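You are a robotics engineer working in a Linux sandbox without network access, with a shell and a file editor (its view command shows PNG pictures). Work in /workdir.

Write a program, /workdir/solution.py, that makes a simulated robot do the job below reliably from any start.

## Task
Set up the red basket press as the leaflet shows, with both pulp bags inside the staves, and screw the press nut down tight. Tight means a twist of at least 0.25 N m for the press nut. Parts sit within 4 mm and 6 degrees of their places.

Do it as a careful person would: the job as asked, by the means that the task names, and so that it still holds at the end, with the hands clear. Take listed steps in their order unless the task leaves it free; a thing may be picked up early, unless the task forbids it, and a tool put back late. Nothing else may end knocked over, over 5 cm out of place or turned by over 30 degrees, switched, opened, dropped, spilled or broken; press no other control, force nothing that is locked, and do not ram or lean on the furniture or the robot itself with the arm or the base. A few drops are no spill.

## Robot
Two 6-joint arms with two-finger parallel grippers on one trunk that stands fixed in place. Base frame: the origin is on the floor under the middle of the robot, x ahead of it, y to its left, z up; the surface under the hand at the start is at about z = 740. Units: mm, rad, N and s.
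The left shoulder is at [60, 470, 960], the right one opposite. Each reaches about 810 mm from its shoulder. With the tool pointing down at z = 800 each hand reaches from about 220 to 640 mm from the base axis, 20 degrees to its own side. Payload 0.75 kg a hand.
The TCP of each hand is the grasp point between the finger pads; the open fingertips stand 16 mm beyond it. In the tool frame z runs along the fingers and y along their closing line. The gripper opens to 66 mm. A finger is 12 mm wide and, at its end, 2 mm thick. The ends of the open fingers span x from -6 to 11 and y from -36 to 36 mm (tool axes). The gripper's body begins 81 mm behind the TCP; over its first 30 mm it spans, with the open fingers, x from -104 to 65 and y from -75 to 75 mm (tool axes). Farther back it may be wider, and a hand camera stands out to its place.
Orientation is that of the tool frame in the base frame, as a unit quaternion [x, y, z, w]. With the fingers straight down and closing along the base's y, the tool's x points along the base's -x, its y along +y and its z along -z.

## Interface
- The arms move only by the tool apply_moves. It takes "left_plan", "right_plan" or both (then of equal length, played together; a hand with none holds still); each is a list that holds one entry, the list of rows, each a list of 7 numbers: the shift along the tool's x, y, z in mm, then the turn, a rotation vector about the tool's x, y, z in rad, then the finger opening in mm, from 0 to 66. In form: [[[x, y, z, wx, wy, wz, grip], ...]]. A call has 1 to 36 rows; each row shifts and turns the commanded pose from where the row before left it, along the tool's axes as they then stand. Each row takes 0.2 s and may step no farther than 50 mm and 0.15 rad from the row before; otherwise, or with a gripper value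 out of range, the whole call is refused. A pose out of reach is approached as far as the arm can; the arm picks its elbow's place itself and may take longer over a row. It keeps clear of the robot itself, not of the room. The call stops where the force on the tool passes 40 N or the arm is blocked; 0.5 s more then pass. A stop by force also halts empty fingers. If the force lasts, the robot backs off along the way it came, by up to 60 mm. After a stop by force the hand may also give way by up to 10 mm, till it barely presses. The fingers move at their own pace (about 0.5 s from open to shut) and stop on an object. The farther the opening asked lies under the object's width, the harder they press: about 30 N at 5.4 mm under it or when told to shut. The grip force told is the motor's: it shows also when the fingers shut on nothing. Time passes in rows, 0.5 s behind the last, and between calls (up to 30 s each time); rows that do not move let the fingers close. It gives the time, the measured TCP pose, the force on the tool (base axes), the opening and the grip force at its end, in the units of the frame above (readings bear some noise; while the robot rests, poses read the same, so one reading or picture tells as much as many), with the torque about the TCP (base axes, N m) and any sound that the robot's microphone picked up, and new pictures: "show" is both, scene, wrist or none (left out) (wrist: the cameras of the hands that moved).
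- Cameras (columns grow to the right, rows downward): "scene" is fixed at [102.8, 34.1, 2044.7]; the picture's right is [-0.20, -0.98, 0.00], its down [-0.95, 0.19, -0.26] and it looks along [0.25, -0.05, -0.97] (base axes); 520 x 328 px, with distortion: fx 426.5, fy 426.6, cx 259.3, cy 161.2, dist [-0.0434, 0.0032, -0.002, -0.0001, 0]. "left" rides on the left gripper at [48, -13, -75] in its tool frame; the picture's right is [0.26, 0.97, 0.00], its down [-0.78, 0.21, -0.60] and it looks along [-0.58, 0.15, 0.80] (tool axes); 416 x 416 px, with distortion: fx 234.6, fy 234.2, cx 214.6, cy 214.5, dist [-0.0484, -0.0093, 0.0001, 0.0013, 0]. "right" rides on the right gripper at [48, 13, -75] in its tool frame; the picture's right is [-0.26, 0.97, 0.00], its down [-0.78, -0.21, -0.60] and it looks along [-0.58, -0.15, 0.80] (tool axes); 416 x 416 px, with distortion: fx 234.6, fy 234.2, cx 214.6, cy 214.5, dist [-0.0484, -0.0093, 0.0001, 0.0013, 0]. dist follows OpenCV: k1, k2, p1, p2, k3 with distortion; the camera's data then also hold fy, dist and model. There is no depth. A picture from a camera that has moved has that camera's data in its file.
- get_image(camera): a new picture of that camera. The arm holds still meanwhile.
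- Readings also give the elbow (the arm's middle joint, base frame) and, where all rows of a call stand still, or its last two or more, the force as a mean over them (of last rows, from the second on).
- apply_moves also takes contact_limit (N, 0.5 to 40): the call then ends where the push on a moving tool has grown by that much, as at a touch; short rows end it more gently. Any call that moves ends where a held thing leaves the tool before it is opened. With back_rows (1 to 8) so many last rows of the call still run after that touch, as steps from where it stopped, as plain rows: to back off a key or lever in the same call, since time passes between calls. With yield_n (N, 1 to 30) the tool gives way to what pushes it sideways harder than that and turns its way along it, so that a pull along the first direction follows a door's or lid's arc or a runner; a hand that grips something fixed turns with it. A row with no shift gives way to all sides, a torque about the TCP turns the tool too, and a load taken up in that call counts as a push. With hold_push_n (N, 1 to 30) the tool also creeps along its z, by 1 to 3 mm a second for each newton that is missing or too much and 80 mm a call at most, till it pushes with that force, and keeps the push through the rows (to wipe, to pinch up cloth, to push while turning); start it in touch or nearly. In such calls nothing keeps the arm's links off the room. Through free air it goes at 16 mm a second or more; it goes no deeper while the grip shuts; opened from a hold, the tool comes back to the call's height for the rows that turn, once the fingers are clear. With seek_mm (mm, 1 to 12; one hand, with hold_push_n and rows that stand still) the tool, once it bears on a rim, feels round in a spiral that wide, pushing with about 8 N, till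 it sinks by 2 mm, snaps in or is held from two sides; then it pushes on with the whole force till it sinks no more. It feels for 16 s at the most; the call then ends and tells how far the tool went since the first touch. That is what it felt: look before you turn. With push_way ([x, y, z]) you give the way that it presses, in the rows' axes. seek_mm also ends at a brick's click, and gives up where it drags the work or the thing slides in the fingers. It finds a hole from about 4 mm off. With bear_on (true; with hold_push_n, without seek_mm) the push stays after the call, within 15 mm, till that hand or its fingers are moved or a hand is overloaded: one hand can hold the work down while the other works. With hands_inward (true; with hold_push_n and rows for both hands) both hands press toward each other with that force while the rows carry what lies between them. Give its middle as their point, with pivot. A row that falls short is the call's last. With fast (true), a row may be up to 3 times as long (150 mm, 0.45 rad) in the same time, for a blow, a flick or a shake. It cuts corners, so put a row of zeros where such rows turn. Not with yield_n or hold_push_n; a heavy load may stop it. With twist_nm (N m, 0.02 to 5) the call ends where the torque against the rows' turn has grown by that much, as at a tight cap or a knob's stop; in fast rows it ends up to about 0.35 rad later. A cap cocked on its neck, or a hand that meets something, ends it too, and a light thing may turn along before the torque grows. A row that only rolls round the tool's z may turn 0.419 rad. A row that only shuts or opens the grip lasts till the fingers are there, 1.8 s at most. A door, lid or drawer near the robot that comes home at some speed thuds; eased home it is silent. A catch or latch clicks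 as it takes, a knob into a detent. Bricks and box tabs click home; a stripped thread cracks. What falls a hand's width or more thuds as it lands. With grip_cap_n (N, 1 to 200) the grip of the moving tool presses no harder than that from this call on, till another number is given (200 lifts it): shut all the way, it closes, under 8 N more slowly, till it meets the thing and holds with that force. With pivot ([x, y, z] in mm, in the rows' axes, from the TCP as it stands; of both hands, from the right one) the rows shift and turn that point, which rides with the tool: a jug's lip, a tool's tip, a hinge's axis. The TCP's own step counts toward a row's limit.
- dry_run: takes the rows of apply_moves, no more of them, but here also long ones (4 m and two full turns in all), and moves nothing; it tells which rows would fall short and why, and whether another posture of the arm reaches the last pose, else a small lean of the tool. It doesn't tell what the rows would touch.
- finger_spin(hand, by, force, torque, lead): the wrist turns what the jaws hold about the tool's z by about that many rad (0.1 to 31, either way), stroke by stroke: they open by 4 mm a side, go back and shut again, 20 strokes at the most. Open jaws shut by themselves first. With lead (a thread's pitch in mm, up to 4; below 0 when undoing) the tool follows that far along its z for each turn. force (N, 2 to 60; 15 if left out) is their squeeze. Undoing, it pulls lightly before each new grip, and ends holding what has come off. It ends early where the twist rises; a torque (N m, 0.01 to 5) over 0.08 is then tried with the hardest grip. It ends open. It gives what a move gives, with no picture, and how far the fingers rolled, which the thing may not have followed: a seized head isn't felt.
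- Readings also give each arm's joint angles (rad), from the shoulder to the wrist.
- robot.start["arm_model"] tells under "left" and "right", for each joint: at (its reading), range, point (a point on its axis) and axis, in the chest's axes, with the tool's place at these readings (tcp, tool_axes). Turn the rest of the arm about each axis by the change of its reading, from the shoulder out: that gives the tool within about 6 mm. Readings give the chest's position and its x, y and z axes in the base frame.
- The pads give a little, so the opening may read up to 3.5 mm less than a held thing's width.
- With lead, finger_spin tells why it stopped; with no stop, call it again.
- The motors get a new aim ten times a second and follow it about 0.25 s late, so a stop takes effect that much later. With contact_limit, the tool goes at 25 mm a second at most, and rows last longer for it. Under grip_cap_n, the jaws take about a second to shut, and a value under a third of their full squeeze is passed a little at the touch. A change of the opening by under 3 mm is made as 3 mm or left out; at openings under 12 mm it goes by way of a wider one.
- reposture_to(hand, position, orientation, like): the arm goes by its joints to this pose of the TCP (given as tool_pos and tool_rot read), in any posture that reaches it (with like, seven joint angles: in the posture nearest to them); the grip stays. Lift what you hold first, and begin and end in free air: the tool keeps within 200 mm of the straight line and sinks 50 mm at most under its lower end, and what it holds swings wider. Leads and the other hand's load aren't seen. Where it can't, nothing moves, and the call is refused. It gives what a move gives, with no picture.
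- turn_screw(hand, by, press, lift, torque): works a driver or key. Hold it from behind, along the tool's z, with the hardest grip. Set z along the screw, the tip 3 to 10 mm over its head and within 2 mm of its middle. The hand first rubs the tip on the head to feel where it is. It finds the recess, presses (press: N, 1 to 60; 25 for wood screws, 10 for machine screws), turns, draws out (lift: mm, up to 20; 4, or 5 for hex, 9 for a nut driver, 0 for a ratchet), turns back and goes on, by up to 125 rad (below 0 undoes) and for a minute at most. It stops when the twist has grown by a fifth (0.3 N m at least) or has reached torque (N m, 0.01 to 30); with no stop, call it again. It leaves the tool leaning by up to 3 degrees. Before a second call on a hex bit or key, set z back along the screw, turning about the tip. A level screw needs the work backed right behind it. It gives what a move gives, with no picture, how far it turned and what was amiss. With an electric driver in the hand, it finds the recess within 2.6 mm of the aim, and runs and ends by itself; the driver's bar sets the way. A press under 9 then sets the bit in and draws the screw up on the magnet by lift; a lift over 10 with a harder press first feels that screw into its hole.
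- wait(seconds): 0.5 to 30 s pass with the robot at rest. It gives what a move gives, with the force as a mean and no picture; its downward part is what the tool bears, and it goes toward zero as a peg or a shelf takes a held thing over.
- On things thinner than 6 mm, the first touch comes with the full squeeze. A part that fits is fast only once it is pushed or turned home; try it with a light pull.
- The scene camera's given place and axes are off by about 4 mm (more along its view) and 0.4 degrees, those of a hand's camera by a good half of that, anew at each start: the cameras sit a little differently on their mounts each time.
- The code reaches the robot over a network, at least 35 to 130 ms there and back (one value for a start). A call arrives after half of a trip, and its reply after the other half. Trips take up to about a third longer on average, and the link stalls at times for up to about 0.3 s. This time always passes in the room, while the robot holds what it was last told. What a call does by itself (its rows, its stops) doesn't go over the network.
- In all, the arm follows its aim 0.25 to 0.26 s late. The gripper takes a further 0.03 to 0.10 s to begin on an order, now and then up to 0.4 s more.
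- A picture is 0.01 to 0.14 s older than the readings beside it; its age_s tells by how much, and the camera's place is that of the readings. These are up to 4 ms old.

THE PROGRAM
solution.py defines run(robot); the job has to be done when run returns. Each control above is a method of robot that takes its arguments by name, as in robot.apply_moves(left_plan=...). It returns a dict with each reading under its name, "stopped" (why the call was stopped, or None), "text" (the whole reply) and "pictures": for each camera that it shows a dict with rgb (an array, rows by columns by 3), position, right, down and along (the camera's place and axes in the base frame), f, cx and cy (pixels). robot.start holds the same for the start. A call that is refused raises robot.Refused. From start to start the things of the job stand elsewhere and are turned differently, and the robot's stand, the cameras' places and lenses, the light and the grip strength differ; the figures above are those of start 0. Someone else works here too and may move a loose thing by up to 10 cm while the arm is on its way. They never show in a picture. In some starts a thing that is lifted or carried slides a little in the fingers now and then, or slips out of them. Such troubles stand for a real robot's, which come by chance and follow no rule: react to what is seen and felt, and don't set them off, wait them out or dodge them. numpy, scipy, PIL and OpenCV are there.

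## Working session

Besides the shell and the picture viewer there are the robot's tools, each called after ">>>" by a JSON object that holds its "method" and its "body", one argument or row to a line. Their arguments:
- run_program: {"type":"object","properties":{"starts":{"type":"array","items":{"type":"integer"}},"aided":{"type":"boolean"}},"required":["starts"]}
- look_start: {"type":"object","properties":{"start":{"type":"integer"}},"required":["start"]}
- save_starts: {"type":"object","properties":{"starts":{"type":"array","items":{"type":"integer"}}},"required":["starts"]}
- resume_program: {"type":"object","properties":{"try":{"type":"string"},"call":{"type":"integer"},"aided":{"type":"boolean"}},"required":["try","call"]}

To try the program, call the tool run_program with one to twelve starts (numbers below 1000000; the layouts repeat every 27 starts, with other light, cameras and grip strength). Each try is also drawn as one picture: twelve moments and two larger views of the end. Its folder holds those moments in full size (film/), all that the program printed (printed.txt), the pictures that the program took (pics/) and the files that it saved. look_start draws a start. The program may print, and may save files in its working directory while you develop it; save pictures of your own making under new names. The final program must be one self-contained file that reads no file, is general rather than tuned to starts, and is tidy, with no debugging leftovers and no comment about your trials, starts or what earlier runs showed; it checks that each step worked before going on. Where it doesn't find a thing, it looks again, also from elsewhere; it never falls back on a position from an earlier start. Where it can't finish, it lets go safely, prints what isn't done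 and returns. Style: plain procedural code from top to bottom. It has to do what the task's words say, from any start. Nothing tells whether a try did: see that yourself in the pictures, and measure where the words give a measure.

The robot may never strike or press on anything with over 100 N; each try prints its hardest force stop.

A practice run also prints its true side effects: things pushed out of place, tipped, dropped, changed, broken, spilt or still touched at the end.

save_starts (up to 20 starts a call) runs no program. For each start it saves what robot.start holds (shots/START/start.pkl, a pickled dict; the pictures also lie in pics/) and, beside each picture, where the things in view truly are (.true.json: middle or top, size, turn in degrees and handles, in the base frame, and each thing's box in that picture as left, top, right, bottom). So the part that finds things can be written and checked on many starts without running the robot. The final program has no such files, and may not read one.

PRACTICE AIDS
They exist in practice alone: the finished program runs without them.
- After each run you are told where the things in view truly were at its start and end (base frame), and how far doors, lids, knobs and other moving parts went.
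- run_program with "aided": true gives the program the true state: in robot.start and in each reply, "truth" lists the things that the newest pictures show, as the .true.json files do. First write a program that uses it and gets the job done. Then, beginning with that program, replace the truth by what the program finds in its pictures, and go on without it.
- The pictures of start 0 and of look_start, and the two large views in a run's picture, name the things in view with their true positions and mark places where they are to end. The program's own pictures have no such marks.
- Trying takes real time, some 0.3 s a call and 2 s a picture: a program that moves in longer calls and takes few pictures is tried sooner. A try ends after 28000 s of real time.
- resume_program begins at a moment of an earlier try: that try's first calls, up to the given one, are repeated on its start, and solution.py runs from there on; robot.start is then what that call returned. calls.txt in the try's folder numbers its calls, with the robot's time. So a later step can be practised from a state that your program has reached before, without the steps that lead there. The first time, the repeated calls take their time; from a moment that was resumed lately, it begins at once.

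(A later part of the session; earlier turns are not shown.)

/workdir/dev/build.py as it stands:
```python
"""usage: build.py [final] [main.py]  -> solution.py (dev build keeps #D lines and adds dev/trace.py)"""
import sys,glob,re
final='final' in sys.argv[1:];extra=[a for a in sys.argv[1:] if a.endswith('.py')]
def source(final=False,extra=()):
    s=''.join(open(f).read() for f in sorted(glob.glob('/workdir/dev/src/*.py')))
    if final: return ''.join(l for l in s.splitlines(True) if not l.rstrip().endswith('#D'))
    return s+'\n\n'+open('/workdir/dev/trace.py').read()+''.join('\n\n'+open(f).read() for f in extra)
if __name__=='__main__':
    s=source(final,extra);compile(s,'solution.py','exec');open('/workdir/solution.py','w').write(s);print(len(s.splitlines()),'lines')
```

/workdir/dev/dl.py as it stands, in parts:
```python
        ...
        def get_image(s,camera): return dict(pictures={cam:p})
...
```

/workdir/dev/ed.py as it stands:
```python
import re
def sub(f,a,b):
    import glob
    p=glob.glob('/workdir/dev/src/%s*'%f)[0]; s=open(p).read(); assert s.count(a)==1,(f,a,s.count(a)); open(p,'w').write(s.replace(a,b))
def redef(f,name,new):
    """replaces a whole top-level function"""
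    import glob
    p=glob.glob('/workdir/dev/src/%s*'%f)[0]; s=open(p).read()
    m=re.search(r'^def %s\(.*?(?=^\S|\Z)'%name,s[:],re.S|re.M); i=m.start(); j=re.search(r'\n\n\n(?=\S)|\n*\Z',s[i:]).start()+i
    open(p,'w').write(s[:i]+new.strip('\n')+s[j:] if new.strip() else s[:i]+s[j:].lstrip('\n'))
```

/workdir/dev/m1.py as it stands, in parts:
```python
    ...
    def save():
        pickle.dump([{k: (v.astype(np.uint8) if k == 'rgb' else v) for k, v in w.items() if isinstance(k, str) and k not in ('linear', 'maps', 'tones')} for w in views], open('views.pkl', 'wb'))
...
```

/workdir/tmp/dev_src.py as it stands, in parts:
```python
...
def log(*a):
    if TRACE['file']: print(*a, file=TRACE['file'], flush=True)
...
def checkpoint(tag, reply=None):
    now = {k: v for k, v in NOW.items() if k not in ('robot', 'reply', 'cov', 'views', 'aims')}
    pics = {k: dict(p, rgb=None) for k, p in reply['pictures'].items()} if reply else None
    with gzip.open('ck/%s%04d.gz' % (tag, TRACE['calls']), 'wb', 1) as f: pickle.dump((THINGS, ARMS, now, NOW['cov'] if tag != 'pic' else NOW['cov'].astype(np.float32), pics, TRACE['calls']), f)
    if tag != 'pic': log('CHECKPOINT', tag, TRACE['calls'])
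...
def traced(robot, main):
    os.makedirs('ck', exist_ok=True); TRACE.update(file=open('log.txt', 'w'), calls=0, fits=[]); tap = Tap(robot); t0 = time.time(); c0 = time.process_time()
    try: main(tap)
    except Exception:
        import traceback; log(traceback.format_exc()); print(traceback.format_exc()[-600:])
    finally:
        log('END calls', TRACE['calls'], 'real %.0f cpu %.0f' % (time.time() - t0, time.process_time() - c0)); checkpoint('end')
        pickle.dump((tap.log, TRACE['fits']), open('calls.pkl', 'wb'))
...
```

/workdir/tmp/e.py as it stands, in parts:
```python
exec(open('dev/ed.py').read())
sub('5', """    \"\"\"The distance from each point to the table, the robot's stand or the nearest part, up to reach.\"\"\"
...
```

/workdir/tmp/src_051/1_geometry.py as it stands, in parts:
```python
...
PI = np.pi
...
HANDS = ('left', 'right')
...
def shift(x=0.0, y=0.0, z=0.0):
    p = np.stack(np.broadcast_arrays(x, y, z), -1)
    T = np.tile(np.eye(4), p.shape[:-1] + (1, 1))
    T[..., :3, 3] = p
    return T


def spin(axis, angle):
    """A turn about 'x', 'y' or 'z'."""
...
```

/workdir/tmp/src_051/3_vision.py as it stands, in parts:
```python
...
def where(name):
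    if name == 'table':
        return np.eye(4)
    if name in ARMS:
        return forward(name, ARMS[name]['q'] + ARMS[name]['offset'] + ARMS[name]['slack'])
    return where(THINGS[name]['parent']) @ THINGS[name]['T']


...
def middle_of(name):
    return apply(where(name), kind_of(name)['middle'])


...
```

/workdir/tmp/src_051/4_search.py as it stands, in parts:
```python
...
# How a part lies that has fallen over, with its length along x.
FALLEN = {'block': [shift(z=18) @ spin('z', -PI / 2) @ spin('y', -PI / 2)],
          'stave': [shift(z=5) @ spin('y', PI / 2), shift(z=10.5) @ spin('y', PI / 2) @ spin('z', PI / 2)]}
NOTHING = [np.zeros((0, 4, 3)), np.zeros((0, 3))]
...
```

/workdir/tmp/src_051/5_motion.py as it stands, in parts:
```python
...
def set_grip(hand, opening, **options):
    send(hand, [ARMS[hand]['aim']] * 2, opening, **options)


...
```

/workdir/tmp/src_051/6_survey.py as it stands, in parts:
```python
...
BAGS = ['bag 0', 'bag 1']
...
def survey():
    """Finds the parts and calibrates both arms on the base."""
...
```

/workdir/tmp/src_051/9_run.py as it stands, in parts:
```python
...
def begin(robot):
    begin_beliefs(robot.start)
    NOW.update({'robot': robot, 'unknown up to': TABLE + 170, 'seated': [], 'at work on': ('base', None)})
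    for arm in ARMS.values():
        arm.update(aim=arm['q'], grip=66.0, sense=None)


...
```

>>> {"method": "run_program", "body": {
  "starts": [324,326,328,330,332,334,336,339,341,343,345,347]
}}

```text
start 324: the program ran to its end; ended at 1975 s after 861 calls; force stops 0; side effects: none; picture: runs/052_start324/film.png
truly, at the start (base frame, mm): oak stave middle [411.0, 277.0, 803.0], turned -94.0 degrees; oak stave middle [407.0, 227.0, 803.0], turned -94.0 degrees; oak stave middle [404.0, 177.0, 803.0], turned -94.0 degrees; oak stave middle [477.0, 272.0, 803.0], turned -94.0 degrees; oak stave middle [473.0, 222.0, 803.0], turned -94.0 degrees; oak stave middle [470.0, 172.0, 803.0], turned -94.0 degrees; oak stave middle [543.0, 267.0, 803.0], turned -94.0 degrees; oak stave middle [539.0, 217.0, 803.0], turned -94.0 degrees; oak stave middle [535.0, 168.0, 803.0], turned -94.0 degrees; oak stave middle [608.0, 263.0, 803.0], turned -94.0 degrees; oak stave middle [605.0, 213.0, 803.0], turned -94.0 degrees; oak stave middle [601.0, 163.0, 803.0], turned -94.0 degrees; pulp bag middle [466.0, 80.0, 775.0], turned -166.0 degrees; pulp bag middle [310.0, -55.0, 775.0], turned -52.0 degrees; iron hoop middle [559.0, -224.0, 751.0], turned 7.0 degrees; pressing plate middle [393.0, -203.0, 765.0], turned 99.0 degrees
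truly, at the end (base frame, mm): oak stave middle [498.0, -98.0, 825.0], turned -150.0 degrees; oak stave middle [414.0, -50.0, 825.0], turned -90.0 degrees; oak stave middle [470.0, 6.0, 825.0], turned 0.0 degrees; oak stave middle [470.0, -105.0, 825.0], turned 180.0 degrees; oak stave middle [442.0, -2.0, 825.0], turned -150.0 degrees; oak stave middle [421.0, -22.0, 825.0], turned -120.0 degrees; oak stave middle [421.0, -78.0, 825.0], turned -59.0 degrees; oak stave middle [526.0, -50.0, 825.0], turned -90.0 degrees; oak stave middle [518.0, -78.0, 825.0], turned -120.0 degrees; oak stave middle [518.0, -22.0, 825.0], turned -60.0 degrees; pulp bag middle [445.0, -52.0, 805.0], turned 89.0 degrees; pulp bag middle [496.0, -49.0, 805.0], turned -89.0 degrees; iron hoop middle [471.0, -48.0, 872.0], turned 67.0 degrees; pressing plate middle [470.0, -49.0, 865.0], turned 23.0 degrees; pressing block middle [470.0, -51.0, 902.0], turned 90.0 degrees; thrust washer middle [470.0, -50.0, 917.0], turned 144.0 degrees
The press is set up and its nut is tight.

start 326: the program ran to its end; ended at 192 s after 65 calls; force stops 0; side effects: none; picture: runs/052_start326/film.png
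truly, at the start (base frame, mm): oak stave middle [447.0, 329.0, 803.0], turned -93.0 degrees; oak stave middle [444.0, 279.0, 803.0], turned -93.0 degrees; oak stave middle [442.0, 229.0, 803.0], turned -93.0 degrees; oak stave middle [513.0, 325.0, 803.0], turned -93.0 degrees; oak stave middle [510.0, 275.0, 803.0], turned -93.0 degrees; oak stave middle [507.0, 225.0, 803.0], turned -93.0 degrees; oak stave middle [579.0, 321.0, 803.0], turned -93.0 degrees; oak stave middle [576.0, 271.0, 803.0], turned -93.0 degrees; oak stave middle [573.0, 222.0, 803.0], turned -93.0 degrees; oak stave middle [645.0, 317.0, 803.0], turned -93.0 degrees; oak stave middle [642.0, 268.0, 803.0], turned -93.0 degrees; oak stave middle [639.0, 218.0, 803.0], turned -93.0 degrees; pulp bag middle [354.0, 124.0, 775.0], turned -136.0 degrees; pulp bag middle [351.0, -8.0, 775.0], turned 14.0 degrees; iron hoop middle [547.0, -160.0, 751.0], turned -110.0 degrees; pressing plate middle [390.0, -185.0, 765.0], turned -8.0 degrees
truly, at the end (base frame, mm): oak stave middle [447.0, 329.0, 803.0], turned -93.0 degrees; oak stave middle [444.0, 279.0, 803.0], turned -93.0 degrees; oak stave middle [442.0, 229.0, 803.0], turned -93.0 degrees; oak stave middle [513.0, 325.0, 803.0], turned -93.0 degrees; oak stave middle [510.0, 275.0, 803.0], turned -93.0 degrees; oak stave middle [507.0, 225.0, 803.0], turned -93.0 degrees; oak stave middle [579.0, 321.0, 803.0], turned -93.0 degrees; oak stave middle [576.0, 271.0, 803.0], turned -93.0 degrees; oak stave middle [573.0, 222.0, 803.0], turned -93.0 degrees; oak stave middle [645.0, 317.0, 803.0], turned -93.0 degrees; oak stave middle [642.0, 268.0, 803.0], turned -93.0 degrees; oak stave middle [639.0, 218.0, 803.0], turned -93.0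 degrees; pulp bag middle [354.0, 124.0, 775.0], turned -137.0 degrees; pulp bag middle [305.0, 41.0, 759.0], turned 43.0 degrees; iron hoop middle [547.0, -160.0, 751.0], turned -110.0 degrees; pressing plate middle [390.0, -185.0, 765.0], turned -8.0 degrees
Not done: the far pulp bag and all that follows, because the bag 0 was not found.

start 328: the program ran to its end; ended at 2090 s after 891 calls; force stops 0; side effects: none; picture: runs/052_start328/film.png
truly, at the start (base frame, mm): oak stave middle [340.0, 201.0, 803.0], turned -70.0 degrees; oak stave middle [356.0, 154.0, 803.0], turned -70.0 degrees; oak stave middle [373.0, 107.0, 803.0], turned -70.0 degrees; oak stave middle [402.0, 223.0, 803.0], turned -70.0 degrees; oak stave middle [419.0, 176.0, 803.0], turned -70.0 degrees; oak stave middle [436.0, 129.0, 803.0], turned -70.0 degrees; oak stave middle [464.0, 245.0, 803.0], turned -70.0 degrees; oak stave middle [481.0, 198.0, 803.0], turned -70.0 degrees; oak stave middle [498.0, 151.0, 803.0], turned -70.0 degrees; oak stave middle [526.0, 268.0, 803.0], turned -70.0 degrees; oak stave middle [543.0, 221.0, 803.0], turned -70.0 degrees; oak stave middle [560.0, 174.0, 803.0], turned -70.0 degrees; pulp bag middle [370.0, 8.0, 775.0], turned -135.0 degrees; pulp bag middle [323.0, -108.0, 775.0], turned 99.0 degrees; iron hoop middle [554.0, -260.0, 751.0], turned 143.0 degrees; pressing plate middle [346.0, -269.0, 765.0], turned 177.0 degrees
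truly, at the end (base frame, mm): oak stave middle [470.0, 6.0, 825.0], turned 0.0 degrees; oak stave middle [442.0, -98.0, 825.0], turned 150.0 degrees; oak stave middle [422.0, -77.0, 825.0], turned -60.0 degrees; oak stave middle [519.0, -22.0, 825.0], turned 120.0 degrees; oak stave middle [414.0, -50.0, 825.0], turned -90.0 degrees; oak stave middle [518.0, -77.0, 825.0], turned -120.0 degrees; oak stave middle [442.0, -1.0, 825.0], turned -150.0 degrees; oak stave middle [421.0, -22.0, 825.0], turned -119.0 degrees; oak stave middle [526.0, -50.0, 825.0], turned -91.0 degrees; oak stave middle [498.0, -98.0, 825.0], turned -150.0 degrees; iron hoop middle [469.0, -47.0, 872.0], turned -94.0 degrees; pressing plate middle [471.0, -49.0, 865.0], turned 114.0 degrees; pressing block middle [469.0, -51.0, 902.0], turned 90.0 degrees; thrust washer middle [469.0, -49.0, 917.0], turned 178.0 degrees; press nut middle [470.0, -50.0, 931.0], turned -1.0 degrees; pusher block middle [310.0, 575.0, 755.0], turned -90.0 degrees
The press is set up and its nut is tight.

start 330: the program ran to its end; ended at 2009 s after 925 calls; force stops 0; side effects: none; picture: runs/052_start330/film.png
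truly, at the start (base frame, mm): oak stave middle [411.0, 274.0, 803.0], turned -95.0 degrees; oak stave middle [406.0, 225.0, 803.0], turned -95.0 degrees; oak stave middle [402.0, 175.0, 803.0], turned -95.0 degrees; oak stave middle [476.0, 269.0, 803.0], turned -95.0 degrees; oak stave middle [472.0, 219.0, 803.0], turned -95.0 degrees; oak stave middle [468.0, 169.0, 803.0], turned -95.0 degrees; oak stave middle [542.0, 263.0, 803.0], turned -95.0 degrees; oak stave middle [538.0, 213.0, 803.0], turned -95.0 degrees; oak stave middle [533.0, 163.0, 803.0], turned -95.0 degrees; oak stave middle [608.0, 257.0, 803.0], turned -95.0 degrees; oak stave middle [604.0, 207.0, 803.0], turned -95.0 degrees; oak stave middle [599.0, 158.0, 803.0], turned -95.0 degrees; pulp bag middle [337.0, 232.0, 775.0], turned 92.0 degrees; pulp bag middle [380.0, -17.0, 775.0], turned -116.0 degrees; iron hoop middle [556.0, -260.0, 751.0], turned -170.0 degrees; pressing plate middle [356.0, -205.0, 765.0], turned -158.0 degrees
truly, at the end (base frame, mm): oak stave middle [548.0, -98.0, 825.0], turned -150.0 degrees; oak stave middle [471.0, -22.0, 825.0], turned -120.0 degrees; oak stave middle [575.0, -50.0, 825.0], turned -90.0 degrees; oak stave middle [520.0, -106.0, 825.0], turned 180.0 degrees; oak stave middle [472.0, -78.0, 825.0], turned -60.0 degrees; oak stave middle [492.0, -1.0, 825.0], turned -150.0 degrees; oak stave middle [492.0, -98.0, 825.0], turned -30.0 degrees; oak stave middle [464.0, -50.0, 825.0], turned -90.0 degrees; oak stave middle [568.0, -78.0, 825.0], turned -120.0 degrees; oak stave middle [568.0, -22.0, 825.0], turned -60.0 degrees; pulp bag middle [493.0, -50.0, 805.0], turned 90.0 degrees; pulp bag middle [547.0, -53.0, 805.0], turned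 -93.0 degrees; iron hoop middle [517.0, -52.0, 872.0], turned -24.0 degrees; pressing plate middle [521.0, -50.0, 865.0], turned 148.0 degrees; pressing block middle [521.0, -51.0, 902.0], turned -90.0 degrees; thrust washer middle [520.0, -50.0, 917.0], turned -170.0 degrees
The press is set up and its nut is tight.

start 332: the program ran to its end; ended at 2022 s after 919 calls; force stops 0; side effects: none; picture: runs/052_start332/film.png
truly, at the start (base frame, mm): oak stave middle [425.0, 323.0, 803.0], turned -86.0 degrees; oak stave middle [429.0, 273.0, 803.0], turned -86.0 degrees; oak stave middle [432.0, 223.0, 803.0], turned -86.0 degrees; oak stave middle [491.0, 327.0, 803.0], turned -86.0 degrees; oak stave middle [495.0, 277.0, 803.0], turned -86.0 degrees; oak stave middle [498.0, 227.0, 803.0], turned -86.0 degrees; oak stave middle [557.0, 331.0, 803.0], turned -86.0 degrees; oak stave middle [560.0, 282.0, 803.0], turned -86.0 degrees; oak stave middle [564.0, 232.0, 803.0], turned -86.0 degrees; oak stave middle [623.0, 336.0, 803.0], turned -86.0 degrees; oak stave middle [626.0, 286.0, 803.0], turned -86.0 degrees; oak stave middle [630.0, 236.0, 803.0], turned -86.0 degrees; pulp bag middle [348.0, 133.0, 775.0], turned -27.0 degrees; pulp bag middle [269.0, -3.0, 775.0], turned 74.0 degrees; iron hoop middle [430.0, -205.0, 751.0], turned 8.0 degrees; pressing plate middle [280.0, -213.0, 765.0], turned -7.0 degrees
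truly, at the end (base frame, mm): oak stave middle [422.0, 28.0, 825.0], turned 60.0 degrees; oak stave middle [442.0, -48.0, 825.0], turned -30.0 degrees; oak stave middle [519.0, 28.0, 825.0], turned 120.0 degrees; oak stave middle [422.0, -27.0, 825.0], turned 120.0 degrees; oak stave middle [498.0, 49.0, 825.0], turned 150.0 degrees; oak stave middle [526.0, 0.0, 825.0], turned -91.0 degrees; oak stave middle [414.0, 0.0, 825.0], turned -90.0 degrees; oak stave middle [470.0, 56.0, 825.0], turned 1.0 degrees; oak stave middle [498.0, -48.0, 825.0], turned -150.0 degrees; oak stave middle [518.0, -28.0, 825.0], turned -120.0 degrees; iron hoop middle [470.0, 2.0, 872.0], turned -68.0 degrees; pressing plate middle [470.0, 1.0, 865.0], turned -65.0 degrees; pressing block middle [471.0, -1.0, 902.0], turned -90.0 degrees; thrust washer middle [470.0, -1.0, 917.0], turned -85.0 degrees; press nut middle [470.0, 0.0, 931.0], turned -155.0 degrees; pusher block middle [310.0, 625.0, 755.0], turned -90.0 degrees
The press is set up and its nut is tight.

start 334: the program ran to its end; ended at 2173 s after 938 calls; force stops 0; side effects: none; picture: runs/052_start334/film.png
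truly, at the start (base frame, mm): oak stave middle [356.0, 292.0, 803.0], turned -113.0 degrees; oak stave middle [336.0, 246.0, 803.0], turned -113.0 degrees; oak stave middle [317.0, 200.0, 803.0], turned -113.0 degrees; oak stave middle [417.0, 267.0, 803.0], turned -113.0 degrees; oak stave middle [397.0, 221.0, 803.0], turned -113.0 degrees; oak stave middle [378.0, 175.0, 803.0], turned -113.0 degrees; oak stave middle [477.0, 241.0, 803.0], turned -113.0 degrees; oak stave middle [458.0, 195.0, 803.0], turned -113.0 degrees; oak stave middle [438.0, 149.0, 803.0], turned -113.0 degrees; oak stave middle [538.0, 215.0, 803.0], turned -113.0 degrees; oak stave middle [519.0, 169.0, 803.0], turned -113.0 degrees; oak stave middle [499.0, 123.0, 803.0], turned -113.0 degrees; pulp bag middle [275.0, 16.0, 775.0], turned 74.0 degrees; pulp bag middle [338.0, -85.0, 775.0], turned 7.0 degrees; iron hoop middle [528.0, -288.0, 751.0], turned -90.0 degrees; pressing plate middle [359.0, -197.0, 765.0], turned -98.0 degrees
truly, at the end (base frame, mm): oak stave middle [526.0, -50.0, 825.0], turned -90.0 degrees; oak stave middle [442.0, -1.0, 825.0], turned 30.0 degrees; oak stave middle [519.0, -78.0, 825.0], turned -120.0 degrees; oak stave middle [470.0, 6.0, 825.0], turned 0.0 degrees; oak stave middle [422.0, -22.0, 825.0], turned 61.0 degrees; oak stave middle [498.0, -97.0, 825.0], turned -150.0 degrees; oak stave middle [470.0, -105.0, 825.0], turned 180.0 degrees; oak stave middle [414.0, -50.0, 825.0], turned -90.0 degrees; oak stave middle [442.0, -98.0, 825.0], turned -30.0 degrees; iron hoop middle [471.0, -47.0, 872.0], turned 123.0 degrees; pressing plate middle [471.0, -51.0, 865.0], turned 172.0 degrees; pressing block middle [470.0, -49.0, 902.0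], turned 90.0 degrees; thrust washer middle [470.0, -50.0, 917.0], turned 83.0 degrees; press nut middle [470.0, -50.0, 931.0], turned 82.0 degrees; pusher block middle [310.0, 575.0, 755.0], turned -90.0 degrees; washer rest middle [453.0, -409.0, 751.0], turned -116.0 degrees
The press is set up and its nut is tight.

start 336: the program ran to its end; ended at 2050 s after 914 calls; force stops 0; side effects: none; picture: runs/052_start336/film.png
truly, at the start (base frame, mm): oak stave middle [300.0, 181.0, 803.0], turned -88.0 degrees; oak stave middle [301.0, 131.0, 803.0], turned -88.0 degrees; oak stave middle [303.0, 81.0, 803.0], turned -88.0 degrees; oak stave middle [365.0, 184.0, 803.0], turned -88.0 degrees; oak stave middle [367.0, 134.0, 803.0], turned -88.0 degrees; oak stave middle [369.0, 84.0, 803.0], turned -88.0 degrees; oak stave middle [431.0, 186.0, 803.0], turned -88.0 degrees; oak stave middle [433.0, 136.0, 803.0], turned -88.0 degrees; oak stave middle [435.0, 86.0, 803.0], turned -88.0 degrees; oak stave middle [497.0, 189.0, 803.0], turned -88.0 degrees; oak stave middle [499.0, 139.0, 803.0], turned -88.0 degrees; oak stave middle [501.0, 89.0, 803.0], turned -88.0 degrees; pulp bag middle [301.0, -59.0, 775.0], turned 23.0 degrees; pulp bag middle [360.0, -192.0, 775.0], turned 16.0 degrees; iron hoop middle [521.0, -265.0, 751.0], turned 43.0 degrees; pressing plate middle [342.0, -298.0, 765.0], turned 10.0 degrees
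truly, at the end (base frame, mm): oak stave middle [518.0, -72.0, 825.0], turned -60.0 degrees; oak stave middle [470.0, -44.0, 825.0], turned 180.0 degrees; oak stave middle [422.0, -128.0, 825.0], turned -60.0 degrees; oak stave middle [498.0, -148.0, 825.0], turned -150.0 degrees; oak stave middle [442.0, -51.0, 825.0], turned -150.0 degrees; oak stave middle [442.0, -149.0, 825.0], turned -30.0 degrees; oak stave middle [526.0, -100.0, 825.0], turned -90.0 degrees; oak stave middle [421.0, -72.0, 825.0], turned -120.0 degrees; oak stave middle [470.0, -156.0, 825.0], turned 180.0 degrees; oak stave middle [518.0, -128.0, 825.0], turned -120.0 degrees; oak stave middle [414.0, -100.0, 825.0], turned -90.0 degrees; oak stave middle [498.0, -52.0, 825.0], turned -30.0 degrees; pulp bag middle [444.0, -97.0, 805.0], turned 87.0 degrees; pulp bag middle [496.0, -101.0, 805.0], turned -91.0 degrees; iron hoop middle [469.0, -100.0, 872.0], turned -80.0 degrees; pressing plate middle [471.0, -99.0, 865.0], turned -111.0 degrees
The press is set up and its nut is tight.

start 339: the program ran to its end; ended at 1908 s after 868 calls; force stops 0; side effects: none; picture: runs/052_start339/film.png
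truly, at the start (base frame, mm): oak stave middle [340.0, 296.0, 803.0], turned -94.0 degrees; oak stave middle [337.0, 246.0, 803.0], turned -94.0 degrees; oak stave middle [333.0, 196.0, 803.0], turned -94.0 degrees; oak stave middle [406.0, 291.0, 803.0], turned -94.0 degrees; oak stave middle [403.0, 241.0, 803.0], turned -94.0 degrees; oak stave middle [399.0, 192.0, 803.0], turned -94.0 degrees; oak stave middle [472.0, 287.0, 803.0], turned -94.0 degrees; oak stave middle [469.0, 237.0, 803.0], turned -94.0 degrees; oak stave middle [465.0, 187.0, 803.0], turned -94.0 degrees; oak stave middle [538.0, 282.0, 803.0], turned -94.0 degrees; oak stave middle [534.0, 232.0, 803.0], turned -94.0 degrees; oak stave middle [531.0, 182.0, 803.0], turned -94.0 degrees; pulp bag middle [346.0, 63.0, 775.0], turned -161.0 degrees; pulp bag middle [356.0, -32.0, 775.0], turned 26.0 degrees; iron hoop middle [585.0, -138.0, 751.0], turned -40.0 degrees; pressing plate middle [365.0, -300.0, 765.0], turned -149.0 degrees
truly, at the end (base frame, mm): oak stave middle [576.0, 50.0, 825.0], turned -90.0 degrees; oak stave middle [492.0, 98.0, 825.0], turned -150.0 degrees; oak stave middle [520.0, 106.0, 825.0], turned -179.0 degrees; oak stave middle [520.0, -5.0, 825.0], turned 0.0 degrees; oak stave middle [492.0, 2.0, 825.0], turned 150.0 degrees; oak stave middle [568.0, 22.0, 825.0], turned -120.0 degrees; oak stave middle [569.0, 78.0, 825.0], turned 120.0 degrees; oak stave middle [472.0, 22.0, 825.0], turned 120.0 degrees; oak stave middle [548.0, 98.0, 825.0], turned -30.0 degrees; oak stave middle [464.0, 50.0, 825.0], turned -89.0 degrees; pulp bag middle [548.0, 50.0, 805.0], turned -92.0 degrees; iron hoop middle [521.0, 52.0, 872.0], turned -21.0 degrees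; pressing plate middle [520.0, 50.0, 865.0], turned 167.0 degrees; pressing block middle [520.0, 51.0, 902.0], turned 90.0 degrees; thrust washer middle [520.0, 50.0, 917.0], turned -83.0 degrees; press nut middle [520.0, 50.0, 931.0], turned -65.0 degrees
The press is set up and its nut is tight.

start 341: the program ran to its end; ended at 1879 s after 865 calls; force stops 0; side effects: none; picture: runs/052_start341/film.png
truly, at the start (base frame, mm): oak stave middle [346.0, 305.0, 803.0], turned -90.0 degrees; oak stave middle [347.0, 255.0, 803.0], turned -90.0 degrees; oak stave middle [347.0, 205.0, 803.0], turned -90.0 degrees; oak stave middle [412.0, 305.0, 803.0], turned -90.0 degrees; oak stave middle [413.0, 255.0, 803.0], turned -90.0 degrees; oak stave middle [413.0, 205.0, 803.0], turned -90.0 degrees; oak stave middle [478.0, 305.0, 803.0], turned -90.0 degrees; oak stave middle [479.0, 255.0, 803.0], turned -90.0 degrees; oak stave middle [479.0, 205.0, 803.0], turned -90.0 degrees; oak stave middle [544.0, 306.0, 803.0], turned -90.0 degrees; oak stave middle [545.0, 256.0, 803.0], turned -90.0 degrees; oak stave middle [545.0, 206.0, 803.0], turned -90.0 degrees; pulp bag middle [326.0, 62.0, 775.0], turned -151.0 degrees; pulp bag middle [315.0, -112.0, 775.0], turned -152.0 degrees; iron hoop middle [521.0, -164.0, 751.0], turned -93.0 degrees; pressing plate middle [332.0, -290.0, 765.0], turned 27.0 degrees
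truly, at the end (base frame, mm): oak stave middle [526.0, 0.0, 825.0], turned -90.0 degrees; oak stave middle [442.0, 49.0, 825.0], turned 30.0 degrees; oak stave middle [414.0, 0.0, 825.0], turned 90.0 degrees; oak stave middle [519.0, -28.0, 825.0], turned -120.0 degrees; oak stave middle [422.0, 28.0, 825.0], turned 60.0 degrees; oak stave middle [498.0, -48.0, 825.0], turned -150.0 degrees; oak stave middle [442.0, -48.0, 825.0], turned 150.0 degrees; oak stave middle [498.0, 49.0, 825.0], turned 150.0 degrees; oak stave middle [422.0, -28.0, 825.0], turned -59.0 degrees; oak stave middle [470.0, 56.0, 825.0], turned 1.0 degrees; pulp bag middle [444.0, 0.0, 805.0], turned 90.0 degrees; iron hoop middle [470.0, 0.0, 872.0], turned -5.0 degrees; pressing plate middle [470.0, 0.0, 865.0], turned -34.0 degrees; pressing block middle [469.0, 0.0, 902.0], turned -90.0 degrees; thrust washer middle [471.0, 0.0, 917.0], turned -116.0 degrees; press nut middle [470.0, 0.0, 931.0], turned 97.0 degrees
The press is set up and its nut is tight.

start 343: the program ran to its end; ended at 1889 s after 871 calls; force stops 0; side effects: none; picture: runs/052_start343/film.png
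truly, at the start (base frame, mm): oak stave middle [416.0, 360.0, 803.0], turned -61.0 degrees; oak stave middle [440.0, 317.0, 803.0], turned -61.0 degrees; oak stave middle [464.0, 273.0, 803.0], turned -61.0 degrees; oak stave middle [474.0, 392.0, 803.0], turned -61.0 degrees; oak stave middle [498.0, 349.0, 803.0], turned -61.0 degrees; oak stave middle [522.0, 305.0, 803.0], turned -61.0 degrees; oak stave middle [531.0, 424.0, 803.0], turned -61.0 degrees; oak stave middle [556.0, 381.0, 803.0], turned -61.0 degrees; oak stave middle [580.0, 337.0, 803.0], turned -61.0 degrees; oak stave middle [589.0, 456.0, 803.0], turned -61.0 degrees; oak stave middle [613.0, 413.0, 803.0], turned -61.0 degrees; oak stave middle [638.0, 369.0, 803.0], turned -61.0 degrees; pulp bag middle [356.0, 177.0, 775.0], turned 33.0 degrees; pulp bag middle [268.0, 172.0, 775.0], turned 88.0 degrees; iron hoop middle [522.0, -89.0, 751.0], turned 157.0 degrees; pressing plate middle [338.0, -51.0, 765.0], turned 86.0 degrees
truly, at the end (base frame, mm): oak stave middle [422.0, 72.0, 825.0], turned 120.0 degrees; oak stave middle [498.0, 149.0, 825.0], turned 150.0 degrees; oak stave middle [442.0, 148.0, 825.0], turned 30.0 degrees; oak stave middle [519.0, 128.0, 825.0], turned 120.0 degrees; oak stave middle [414.0, 100.0, 825.0], turned 90.0 degrees; oak stave middle [470.0, 156.0, 825.0], turned 180.0 degrees; oak stave middle [526.0, 100.0, 825.0], turned 90.0 degrees; oak stave middle [442.0, 52.0, 825.0], turned 150.0 degrees; oak stave middle [421.0, 128.0, 825.0], turned -120.0 degrees; oak stave middle [498.0, 52.0, 825.0], turned -149.0 degrees; oak stave middle [470.0, 45.0, 825.0], turned 0.0 degrees; oak stave middle [518.0, 72.0, 825.0], turned -120.0 degrees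; pulp bag middle [445.0, 98.0, 805.0], turned 91.0 degrees; iron hoop middle [470.0, 103.0, 872.0], turned 156.0 degrees; pressing plate middle [471.0, 99.0, 865.0], turned 140.0 degrees; pressing block middle [470.0, 101.0, 902.0], turned 90.0 degrees
The press is set up and its nut is tight.

start 345: the program ran to its end; ended at 1841 s after 860 calls; force stops 0; side effects: none; picture: runs/052_start345/film.png
truly, at the start (base frame, mm): oak stave middle [410.0, 357.0, 803.0], turned -87.0 degrees; oak stave middle [412.0, 307.0, 803.0], turned -87.0 degrees; oak stave middle [415.0, 257.0, 803.0], turned -87.0 degrees; oak stave middle [475.0, 360.0, 803.0], turned -87.0 degrees; oak stave middle [478.0, 310.0, 803.0], turned -87.0 degrees; oak stave middle [481.0, 260.0, 803.0], turned -87.0 degrees; oak stave middle [541.0, 364.0, 803.0], turned -87.0 degrees; oak stave middle [544.0, 314.0, 803.0], turned -87.0 degrees; oak stave middle [547.0, 264.0, 803.0], turned -87.0 degrees; oak stave middle [607.0, 367.0, 803.0], turned -87.0 degrees; oak stave middle [610.0, 317.0, 803.0], turned -87.0 degrees; oak stave middle [612.0, 267.0, 803.0], turned -87.0 degrees; pulp bag middle [362.0, 114.0, 775.0], turned -18.0 degrees; pulp bag middle [379.0, -40.0, 775.0], turned 129.0 degrees; iron hoop middle [517.0, -177.0, 751.0], turned 93.0 degrees; pressing plate middle [369.0, -178.0, 765.0], turned -153.0 degrees
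truly, at the end (base frame, mm): oak stave middle [576.0, 50.0, 825.0], turned -90.0 degrees; oak stave middle [520.0, 106.0, 825.0], turned 180.0 degrees; oak stave middle [492.0, 1.0, 825.0], turned 150.0 degrees; oak stave middle [471.0, 22.0, 825.0], turned 120.0 degrees; oak stave middle [520.0, -6.0, 825.0], turned 0.0 degrees; oak stave middle [464.0, 50.0, 825.0], turned 91.0 degrees; oak stave middle [548.0, 98.0, 825.0], turned -29.0 degrees; oak stave middle [568.0, 22.0, 825.0], turned -120.0 degrees; pulp bag middle [546.0, 52.0, 805.0], turned -90.0 degrees; iron hoop middle [521.0, 50.0, 872.0], turned 17.0 degrees; pressing plate middle [521.0, 51.0, 865.0], turned -95.0 degrees; pressing block middle [521.0, 50.0, 902.0], turned 90.0 degrees; thrust washer middle [520.0, 49.0, 917.0], turned -96.0 degrees; press nut middle [520.0, 50.0, 931.0], turned 24.0 degrees; pusher block middle [360.0, 675.0, 755.0], turned -90.0 degrees; wing nut middle [445.0, 665.0, 751.0], turned -90.0 degrees
The press is set up and its nut is tight.

start 347: the program ran to its end; ended at 2011 s after 900 calls; force stops 0; side effects: none; picture: runs/052_start347/film.png
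truly, at the start (base frame, mm): oak stave middle [393.0, 330.0, 803.0], turned -91.0 degrees; oak stave middle [392.0, 280.0, 803.0], turned -91.0 degrees; oak stave middle [391.0, 230.0, 803.0], turned -91.0 degrees; oak stave middle [459.0, 330.0, 803.0], turned -91.0 degrees; oak stave middle [458.0, 280.0, 803.0], turned -91.0 degrees; oak stave middle [457.0, 230.0, 803.0], turned -91.0 degrees; oak stave middle [525.0, 329.0, 803.0], turned -91.0 degrees; oak stave middle [524.0, 279.0, 803.0], turned -91.0 degrees; oak stave middle [523.0, 229.0, 803.0], turned -91.0 degrees; oak stave middle [591.0, 328.0, 803.0], turned -91.0 degrees; oak stave middle [590.0, 278.0, 803.0], turned -91.0 degrees; oak stave middle [589.0, 228.0, 803.0], turned -91.0 degrees; pulp bag middle [359.0, 64.0, 775.0], turned -117.0 degrees; pulp bag middle [325.0, -59.0, 775.0], turned -88.0 degrees; iron hoop middle [525.0, -190.0, 751.0], turned 150.0 degrees; pressing plate middle [368.0, -224.0, 765.0], turned 86.0 degrees
truly, at the end (base frame, mm): oak stave middle [498.0, -48.0, 825.0], turned -150.0 degrees; oak stave middle [526.0, 0.0, 825.0], turned -90.0 degrees; oak stave middle [518.0, 28.0, 825.0], turned 120.0 degrees; oak stave middle [518.0, -28.0, 825.0], turned -120.0 degrees; oak stave middle [421.0, -28.0, 825.0], turned 120.0 degrees; oak stave middle [421.0, 28.0, 825.0], turned -120.0 degrees; oak stave middle [414.0, 0.0, 825.0], turned -90.0 degrees; oak stave middle [442.0, 48.0, 825.0], turned 30.0 degrees; pulp bag middle [445.0, 3.0, 805.0], turned 90.0 degrees; iron hoop middle [468.0, -2.0, 872.0], turned 102.0 degrees; pressing plate middle [469.0, 0.0, 865.0], turned 23.0 degrees; pressing block middle [469.0, 0.0, 902.0], turned -89.0 degrees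; thrust washer middle [470.0, -1.0, 917.0], turned -109.0 degrees; press nut middle [470.0, 0.0, 931.0], turned 10.0 degrees; pusher block middle [310.0, 625.0, 755.0], turned -90.0 degrees; wing nut middle [395.0, 615.0, 751.0], turned -90.0 degrees
The press is set up and its nut is tight.
```

```bash
cd /workdir; cp solution.py tmp/solution_052.py; cut -c1-230 runs/052_start326/calls.txt | sed -n 26,66p; grep -il "left the tool\|thud" runs/052_*/calls.txt; ls runs/052_start326/pics | grep png | tr '\n' ' '
```

```text
26 63.0 s apply_moves
27 65.2 s apply_moves
28 65.2 s get_image
29 96.4 s apply_moves
30 101.1 s apply_moves
31 101.2 s get_image
32 103.7 s apply_moves
33 105.7 s apply_moves
34 105.7 s get_image
35 107.8 s apply_moves
36 109.8 s apply_moves
37 111.8 s apply_moves
38 113.7 s apply_moves
39 115.9 s apply_moves
40 116.0 s get_image
41 124.3 s apply_moves
42 125.2 s apply_moves
43 126.4 s apply_moves
44 131.1 s apply_moves
45 131.1 s get_image
46 135.3 s apply_moves
47 135.4 s get_image
48 141.9 s apply_moves
49 142.0 s get_image
50 145.0 s apply_moves
51 145.1 s get_image
52 150.6 s apply_moves
53 150.6 s get_image
54 158.9 s apply_moves
55 159.0 s get_image
56 168.3 s apply_moves
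57 168.4 s get_image
58 175.2 s apply_moves
59 175.3 s get_image
60 179.4 s apply_moves
61 179.5 s get_image
62 184.7 s apply_moves
63 187.7 s apply_moves
64 188.7 s apply_moves
65 191.7 s apply_moves
000_left.png 000_right.png 000_scene.png 004_scene.png 007_left.png 009_left.png 012_left.png 016_right.png 018_right.png 021_right.png 025_right.png 027_right.png 030_right.png 032_left.png 036_scene.png 040_left.png 044_left.png 052_left.png 059_scene.png 061_left.png 064_scene.png 066_right.png 069_right.png 072_left.png 075_left.png 077_left.png 080_left.png 
```

View /workdir/runs/052_start326/film.png

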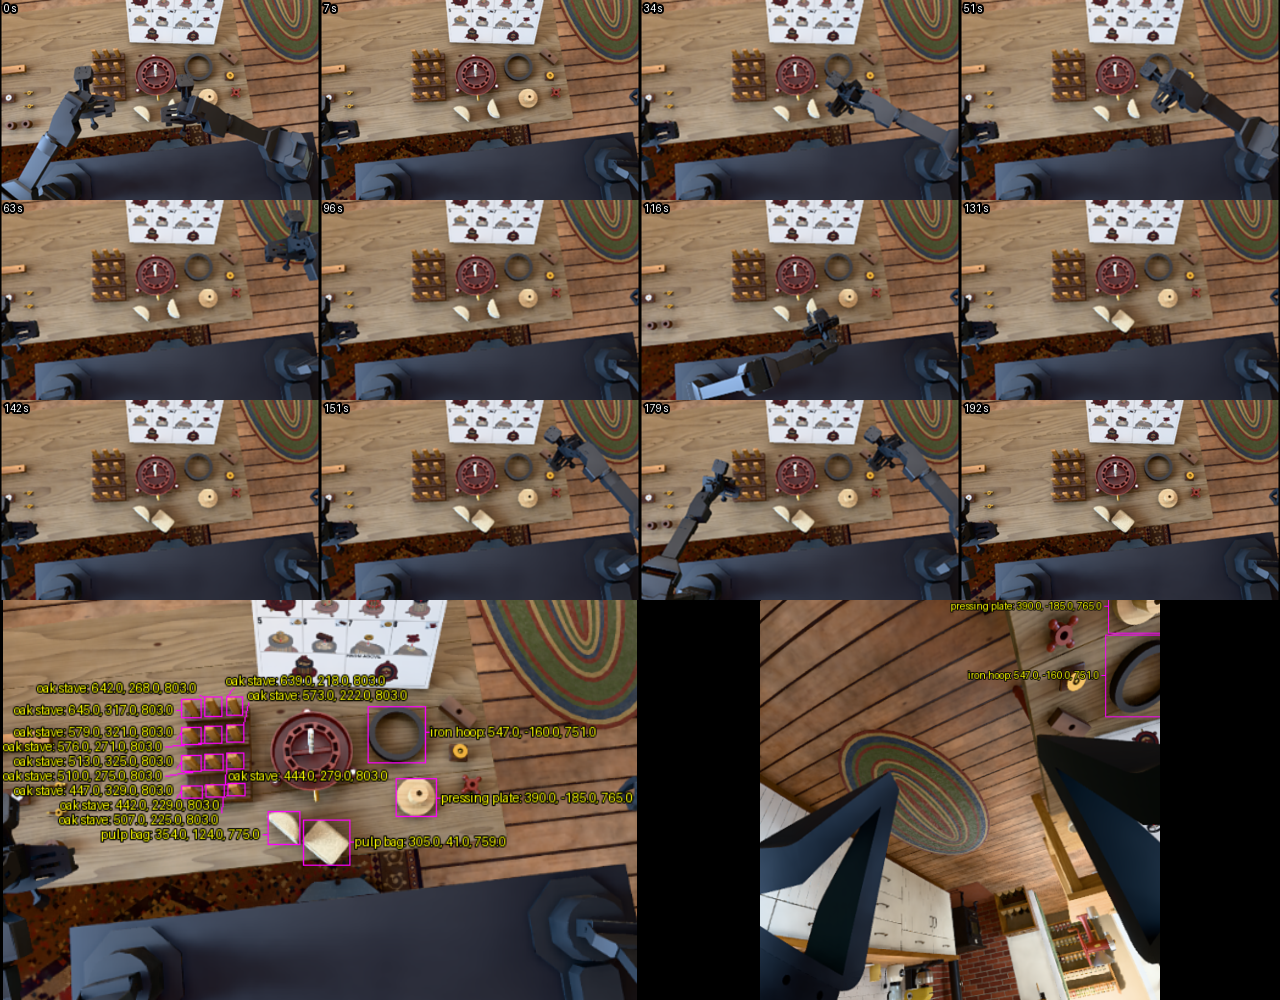

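```bash
cd /workdir; python - <<'E'
from PIL import Image
d='runs/052_start326/pics/'
ims=[Image.open(d+f).convert('RGB') for f in ('052_left.png','061_left.png','072_left.png')]
W=Image.new('RGB',(3*520,520+480))
for k,i in enumerate(ims): W.paste(i.rotate(180).resize((520,520),Image.BICUBIC),(k*520,0))
s=Image.open(d+'059_scene.png').convert('RGB').crop((190,130,330,230)).resize((672,480),Image.BICUBIC); W.paste(s,(0,520))
s=ims[1].rotate(180).crop((108,80,308,280)).resize((480,480),Image.BICUBIC); W.paste(s,(700,520))
W.save('tmp/m.png')
E
ls runs/052_start326/ runs/052_start326/film; cat runs/052_start326/pics/059_scene.json | head -c 600
```

```text
runs/052_start326/:
calls.txt
film
film.png
pics
printed.txt
solution.py

runs/052_start326/film:
00_0s.png
01_7s.png
02_34s.png
03_51s.png
04_63s.png
05_96s.png
06_116s.png
07_131s.png
08_142s.png
09_151s.png
10_179s.png
11_192s.png
{"position": [202.0, 69.8, 1898.5], "right": [-0.1107, -0.9939, 0.0], "down": [-0.9771, 0.1088, -0.183], "along": [0.1818, -0.0203, -0.9831], "f": 401.7, "cx": 259.3, "cy": 161.2, "fy": 401.8, "dist": [-0.0434, 0.0032, -0.002, -0.0001, 0], "model": "radial", "age_s": 0.066}
```

View /workdir/tmp/m.png

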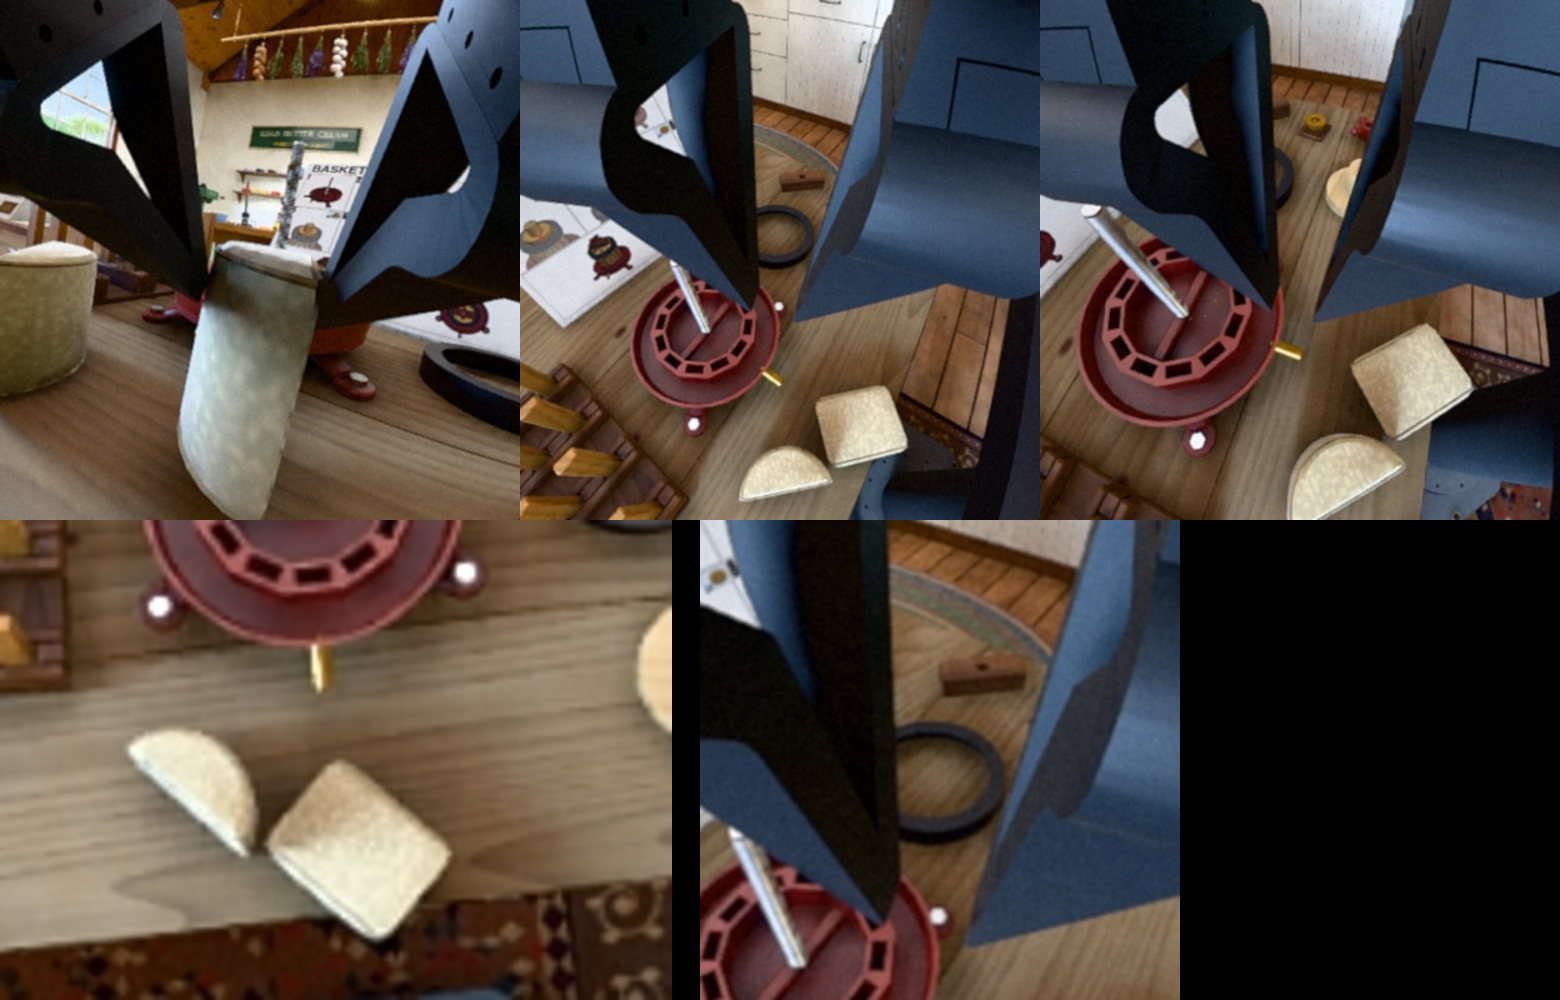

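```bash
cd /workdir; export OMP_NUM_THREADS=1 OPENBLAS_NUM_THREADS=1; python - <<'E'
exec(open('dev/ed.py').read())
sub('4',"""FALLEN = {'block': [shift(z=18) @ spin('z', -PI / 2) @ spin('y', -PI / 2)],
""","""FALLEN = {'block': [shift(z=18) @ spin('z', -PI / 2) @ spin('y', -PI / 2)], 'bag': [shift(35, 0, -8.5) @ spin('y', -PI / 2)],
""")
E
cat > dev/m10.py <<'E'
def fresh(robot):
    reply = robot.wait(seconds=0.5)
    robot.start = dict(reply, pictures={c: robot.get_image(camera=c)['pictures'][c] for c in ('scene', 'left', 'right')})
    begin(robot)
    for h in HANDS: set_grip(h, 66)
    survey(); checkpoint('survey')
    for n in BAGS: log(n, middle_of(n), where(n)[:3, 2])
def run(robot): traced(robot, fresh)
E
python dev/build.py dev/m10.py; grep -o '"name": "pulp bag[^}]*}' shots/0/pics/000_scene.true.json
```

```text
2190 lines
"name": "pulp bag", "centre": [466.0, 80.0, 775.0], "size": [89.0, 37.0, 70.0], "yaw": -166.0, "tilt": 0, "foot_top_z": [740.0, 810.0], "box": [207, 143, 226, 173]}
"name": "pulp bag", "centre": [310.0, -55.0, 775.0], "size": [89.0, 37.0, 70.0], "yaw": -52.0, "tilt": 0, "foot_top_z": [740.0, 810.0], "box": [264, 192, 279, 213]}
```

>>> {"method": "resume_program", "body": {
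  "try": "runs/052_start326",
  "call": 45
}}

```text
start 326: the program crashed; ended at 132 s after 2 calls; force stops 0; side effects: none; picture: runs/053_start326/film.png
truly, at the start (base frame, mm): oak stave middle [447.0, 329.0, 803.0], turned -93.0 degrees; oak stave middle [444.0, 279.0, 803.0], turned -93.0 degrees; oak stave middle [442.0, 229.0, 803.0], turned -93.0 degrees; oak stave middle [513.0, 325.0, 803.0], turned -93.0 degrees; oak stave middle [510.0, 275.0, 803.0], turned -93.0 degrees; oak stave middle [507.0, 225.0, 803.0], turned -93.0 degrees; oak stave middle [579.0, 321.0, 803.0], turned -93.0 degrees; oak stave middle [576.0, 271.0, 803.0], turned -93.0 degrees; oak stave middle [573.0, 222.0, 803.0], turned -93.0 degrees; oak stave middle [645.0, 317.0, 803.0], turned -93.0 degrees; oak stave middle [642.0, 268.0, 803.0], turned -93.0 degrees; oak stave middle [639.0, 218.0, 803.0], turned -93.0 degrees; pulp bag middle [354.0, 124.0, 775.0], turned -136.0 degrees; pulp bag middle [351.0, -8.0, 775.0], turned 14.0 degrees; iron hoop middle [547.0, -160.0, 751.0], turned -110.0 degrees; pressing plate middle [390.0, -185.0, 765.0], turned -8.0 degrees
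truly, at the end (base frame, mm): oak stave middle [447.0, 329.0, 803.0], turned -93.0 degrees; oak stave middle [444.0, 279.0, 803.0], turned -93.0 degrees; oak stave middle [442.0, 229.0, 803.0], turned -93.0 degrees; oak stave middle [513.0, 325.0, 803.0], turned -93.0 degrees; oak stave middle [510.0, 275.0, 803.0], turned -93.0 degrees; oak stave middle [507.0, 225.0, 803.0], turned -93.0 degrees; oak stave middle [579.0, 321.0, 803.0], turned -93.0 degrees; oak stave middle [576.0, 271.0, 803.0], turned -93.0 degrees; oak stave middle [573.0, 222.0, 803.0], turned -93.0 degrees; oak stave middle [645.0, 317.0, 803.0], turned -93.0 degrees; oak stave middle [642.0, 268.0, 803.0], turned -93.0 degrees; oak stave middle [639.0, 218.0, 803.0], turned -93.0 degrees; pulp bag middle [354.0, 124.0, 775.0], turned -137.0 degrees; pulp bag middle [305.0, 41.0, 759.0], turned 43.0 degrees; iron hoop middle [547.0, -160.0, 751.0], turned -110.0 degrees; pressing plate middle [390.0, -185.0, 765.0], turned -8.0 degrees
File "solution.py", line 2147, in call
    if r.get('pictures'): checkpoint('pic', r); log('  picture #%d' % TRACE['calls'], list(r['pictures']))
                          ~~~~~~~~~~^^^^^^^^^^
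  File "solution.py", line 2155, in checkpoint
    with gzip.open('ck/%s%04d.gz' % (tag, TRACE['calls']), 'wb', 1) as f: pickle.dump((THINGS, ARMS, now, NOW['cov'] if tag != 'pic' else NOW['cov'].astype(np.float32), pics, TRACE['calls']), f)
                                                                                                                                          ~~~^^^^^^^
KeyError: 'cov'

Traceback (most recent call last):
  File "solution.py", line 2190, in run
    def run(robot): traced(robot, fresh)
                    ~~~~~~^^^^^^^^^^^^^^
  File "solution.py", line 2167, in traced
    log('END calls', TRACE['calls'], 'real %.0f cpu %.0f' % (time.time() - t0, time.process_time() - c0)); checkpoint('end')
                                                                                                           ~~~~~~~~~~^^^^^^^
  File "solution.py", line 2155, in checkpoint
    with gzip.open('ck/%s%04d.gz' % (tag, TRACE['calls']), 'wb', 1) as f: pickle.dump((THINGS, ARMS, now, NOW['cov'] if tag != 'pic' else NOW['cov'].astype(np.float32), pics, TRACE['calls']), f)
                                                                                                          ~~~^^^^^^^
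KeyError: 'cov'
```

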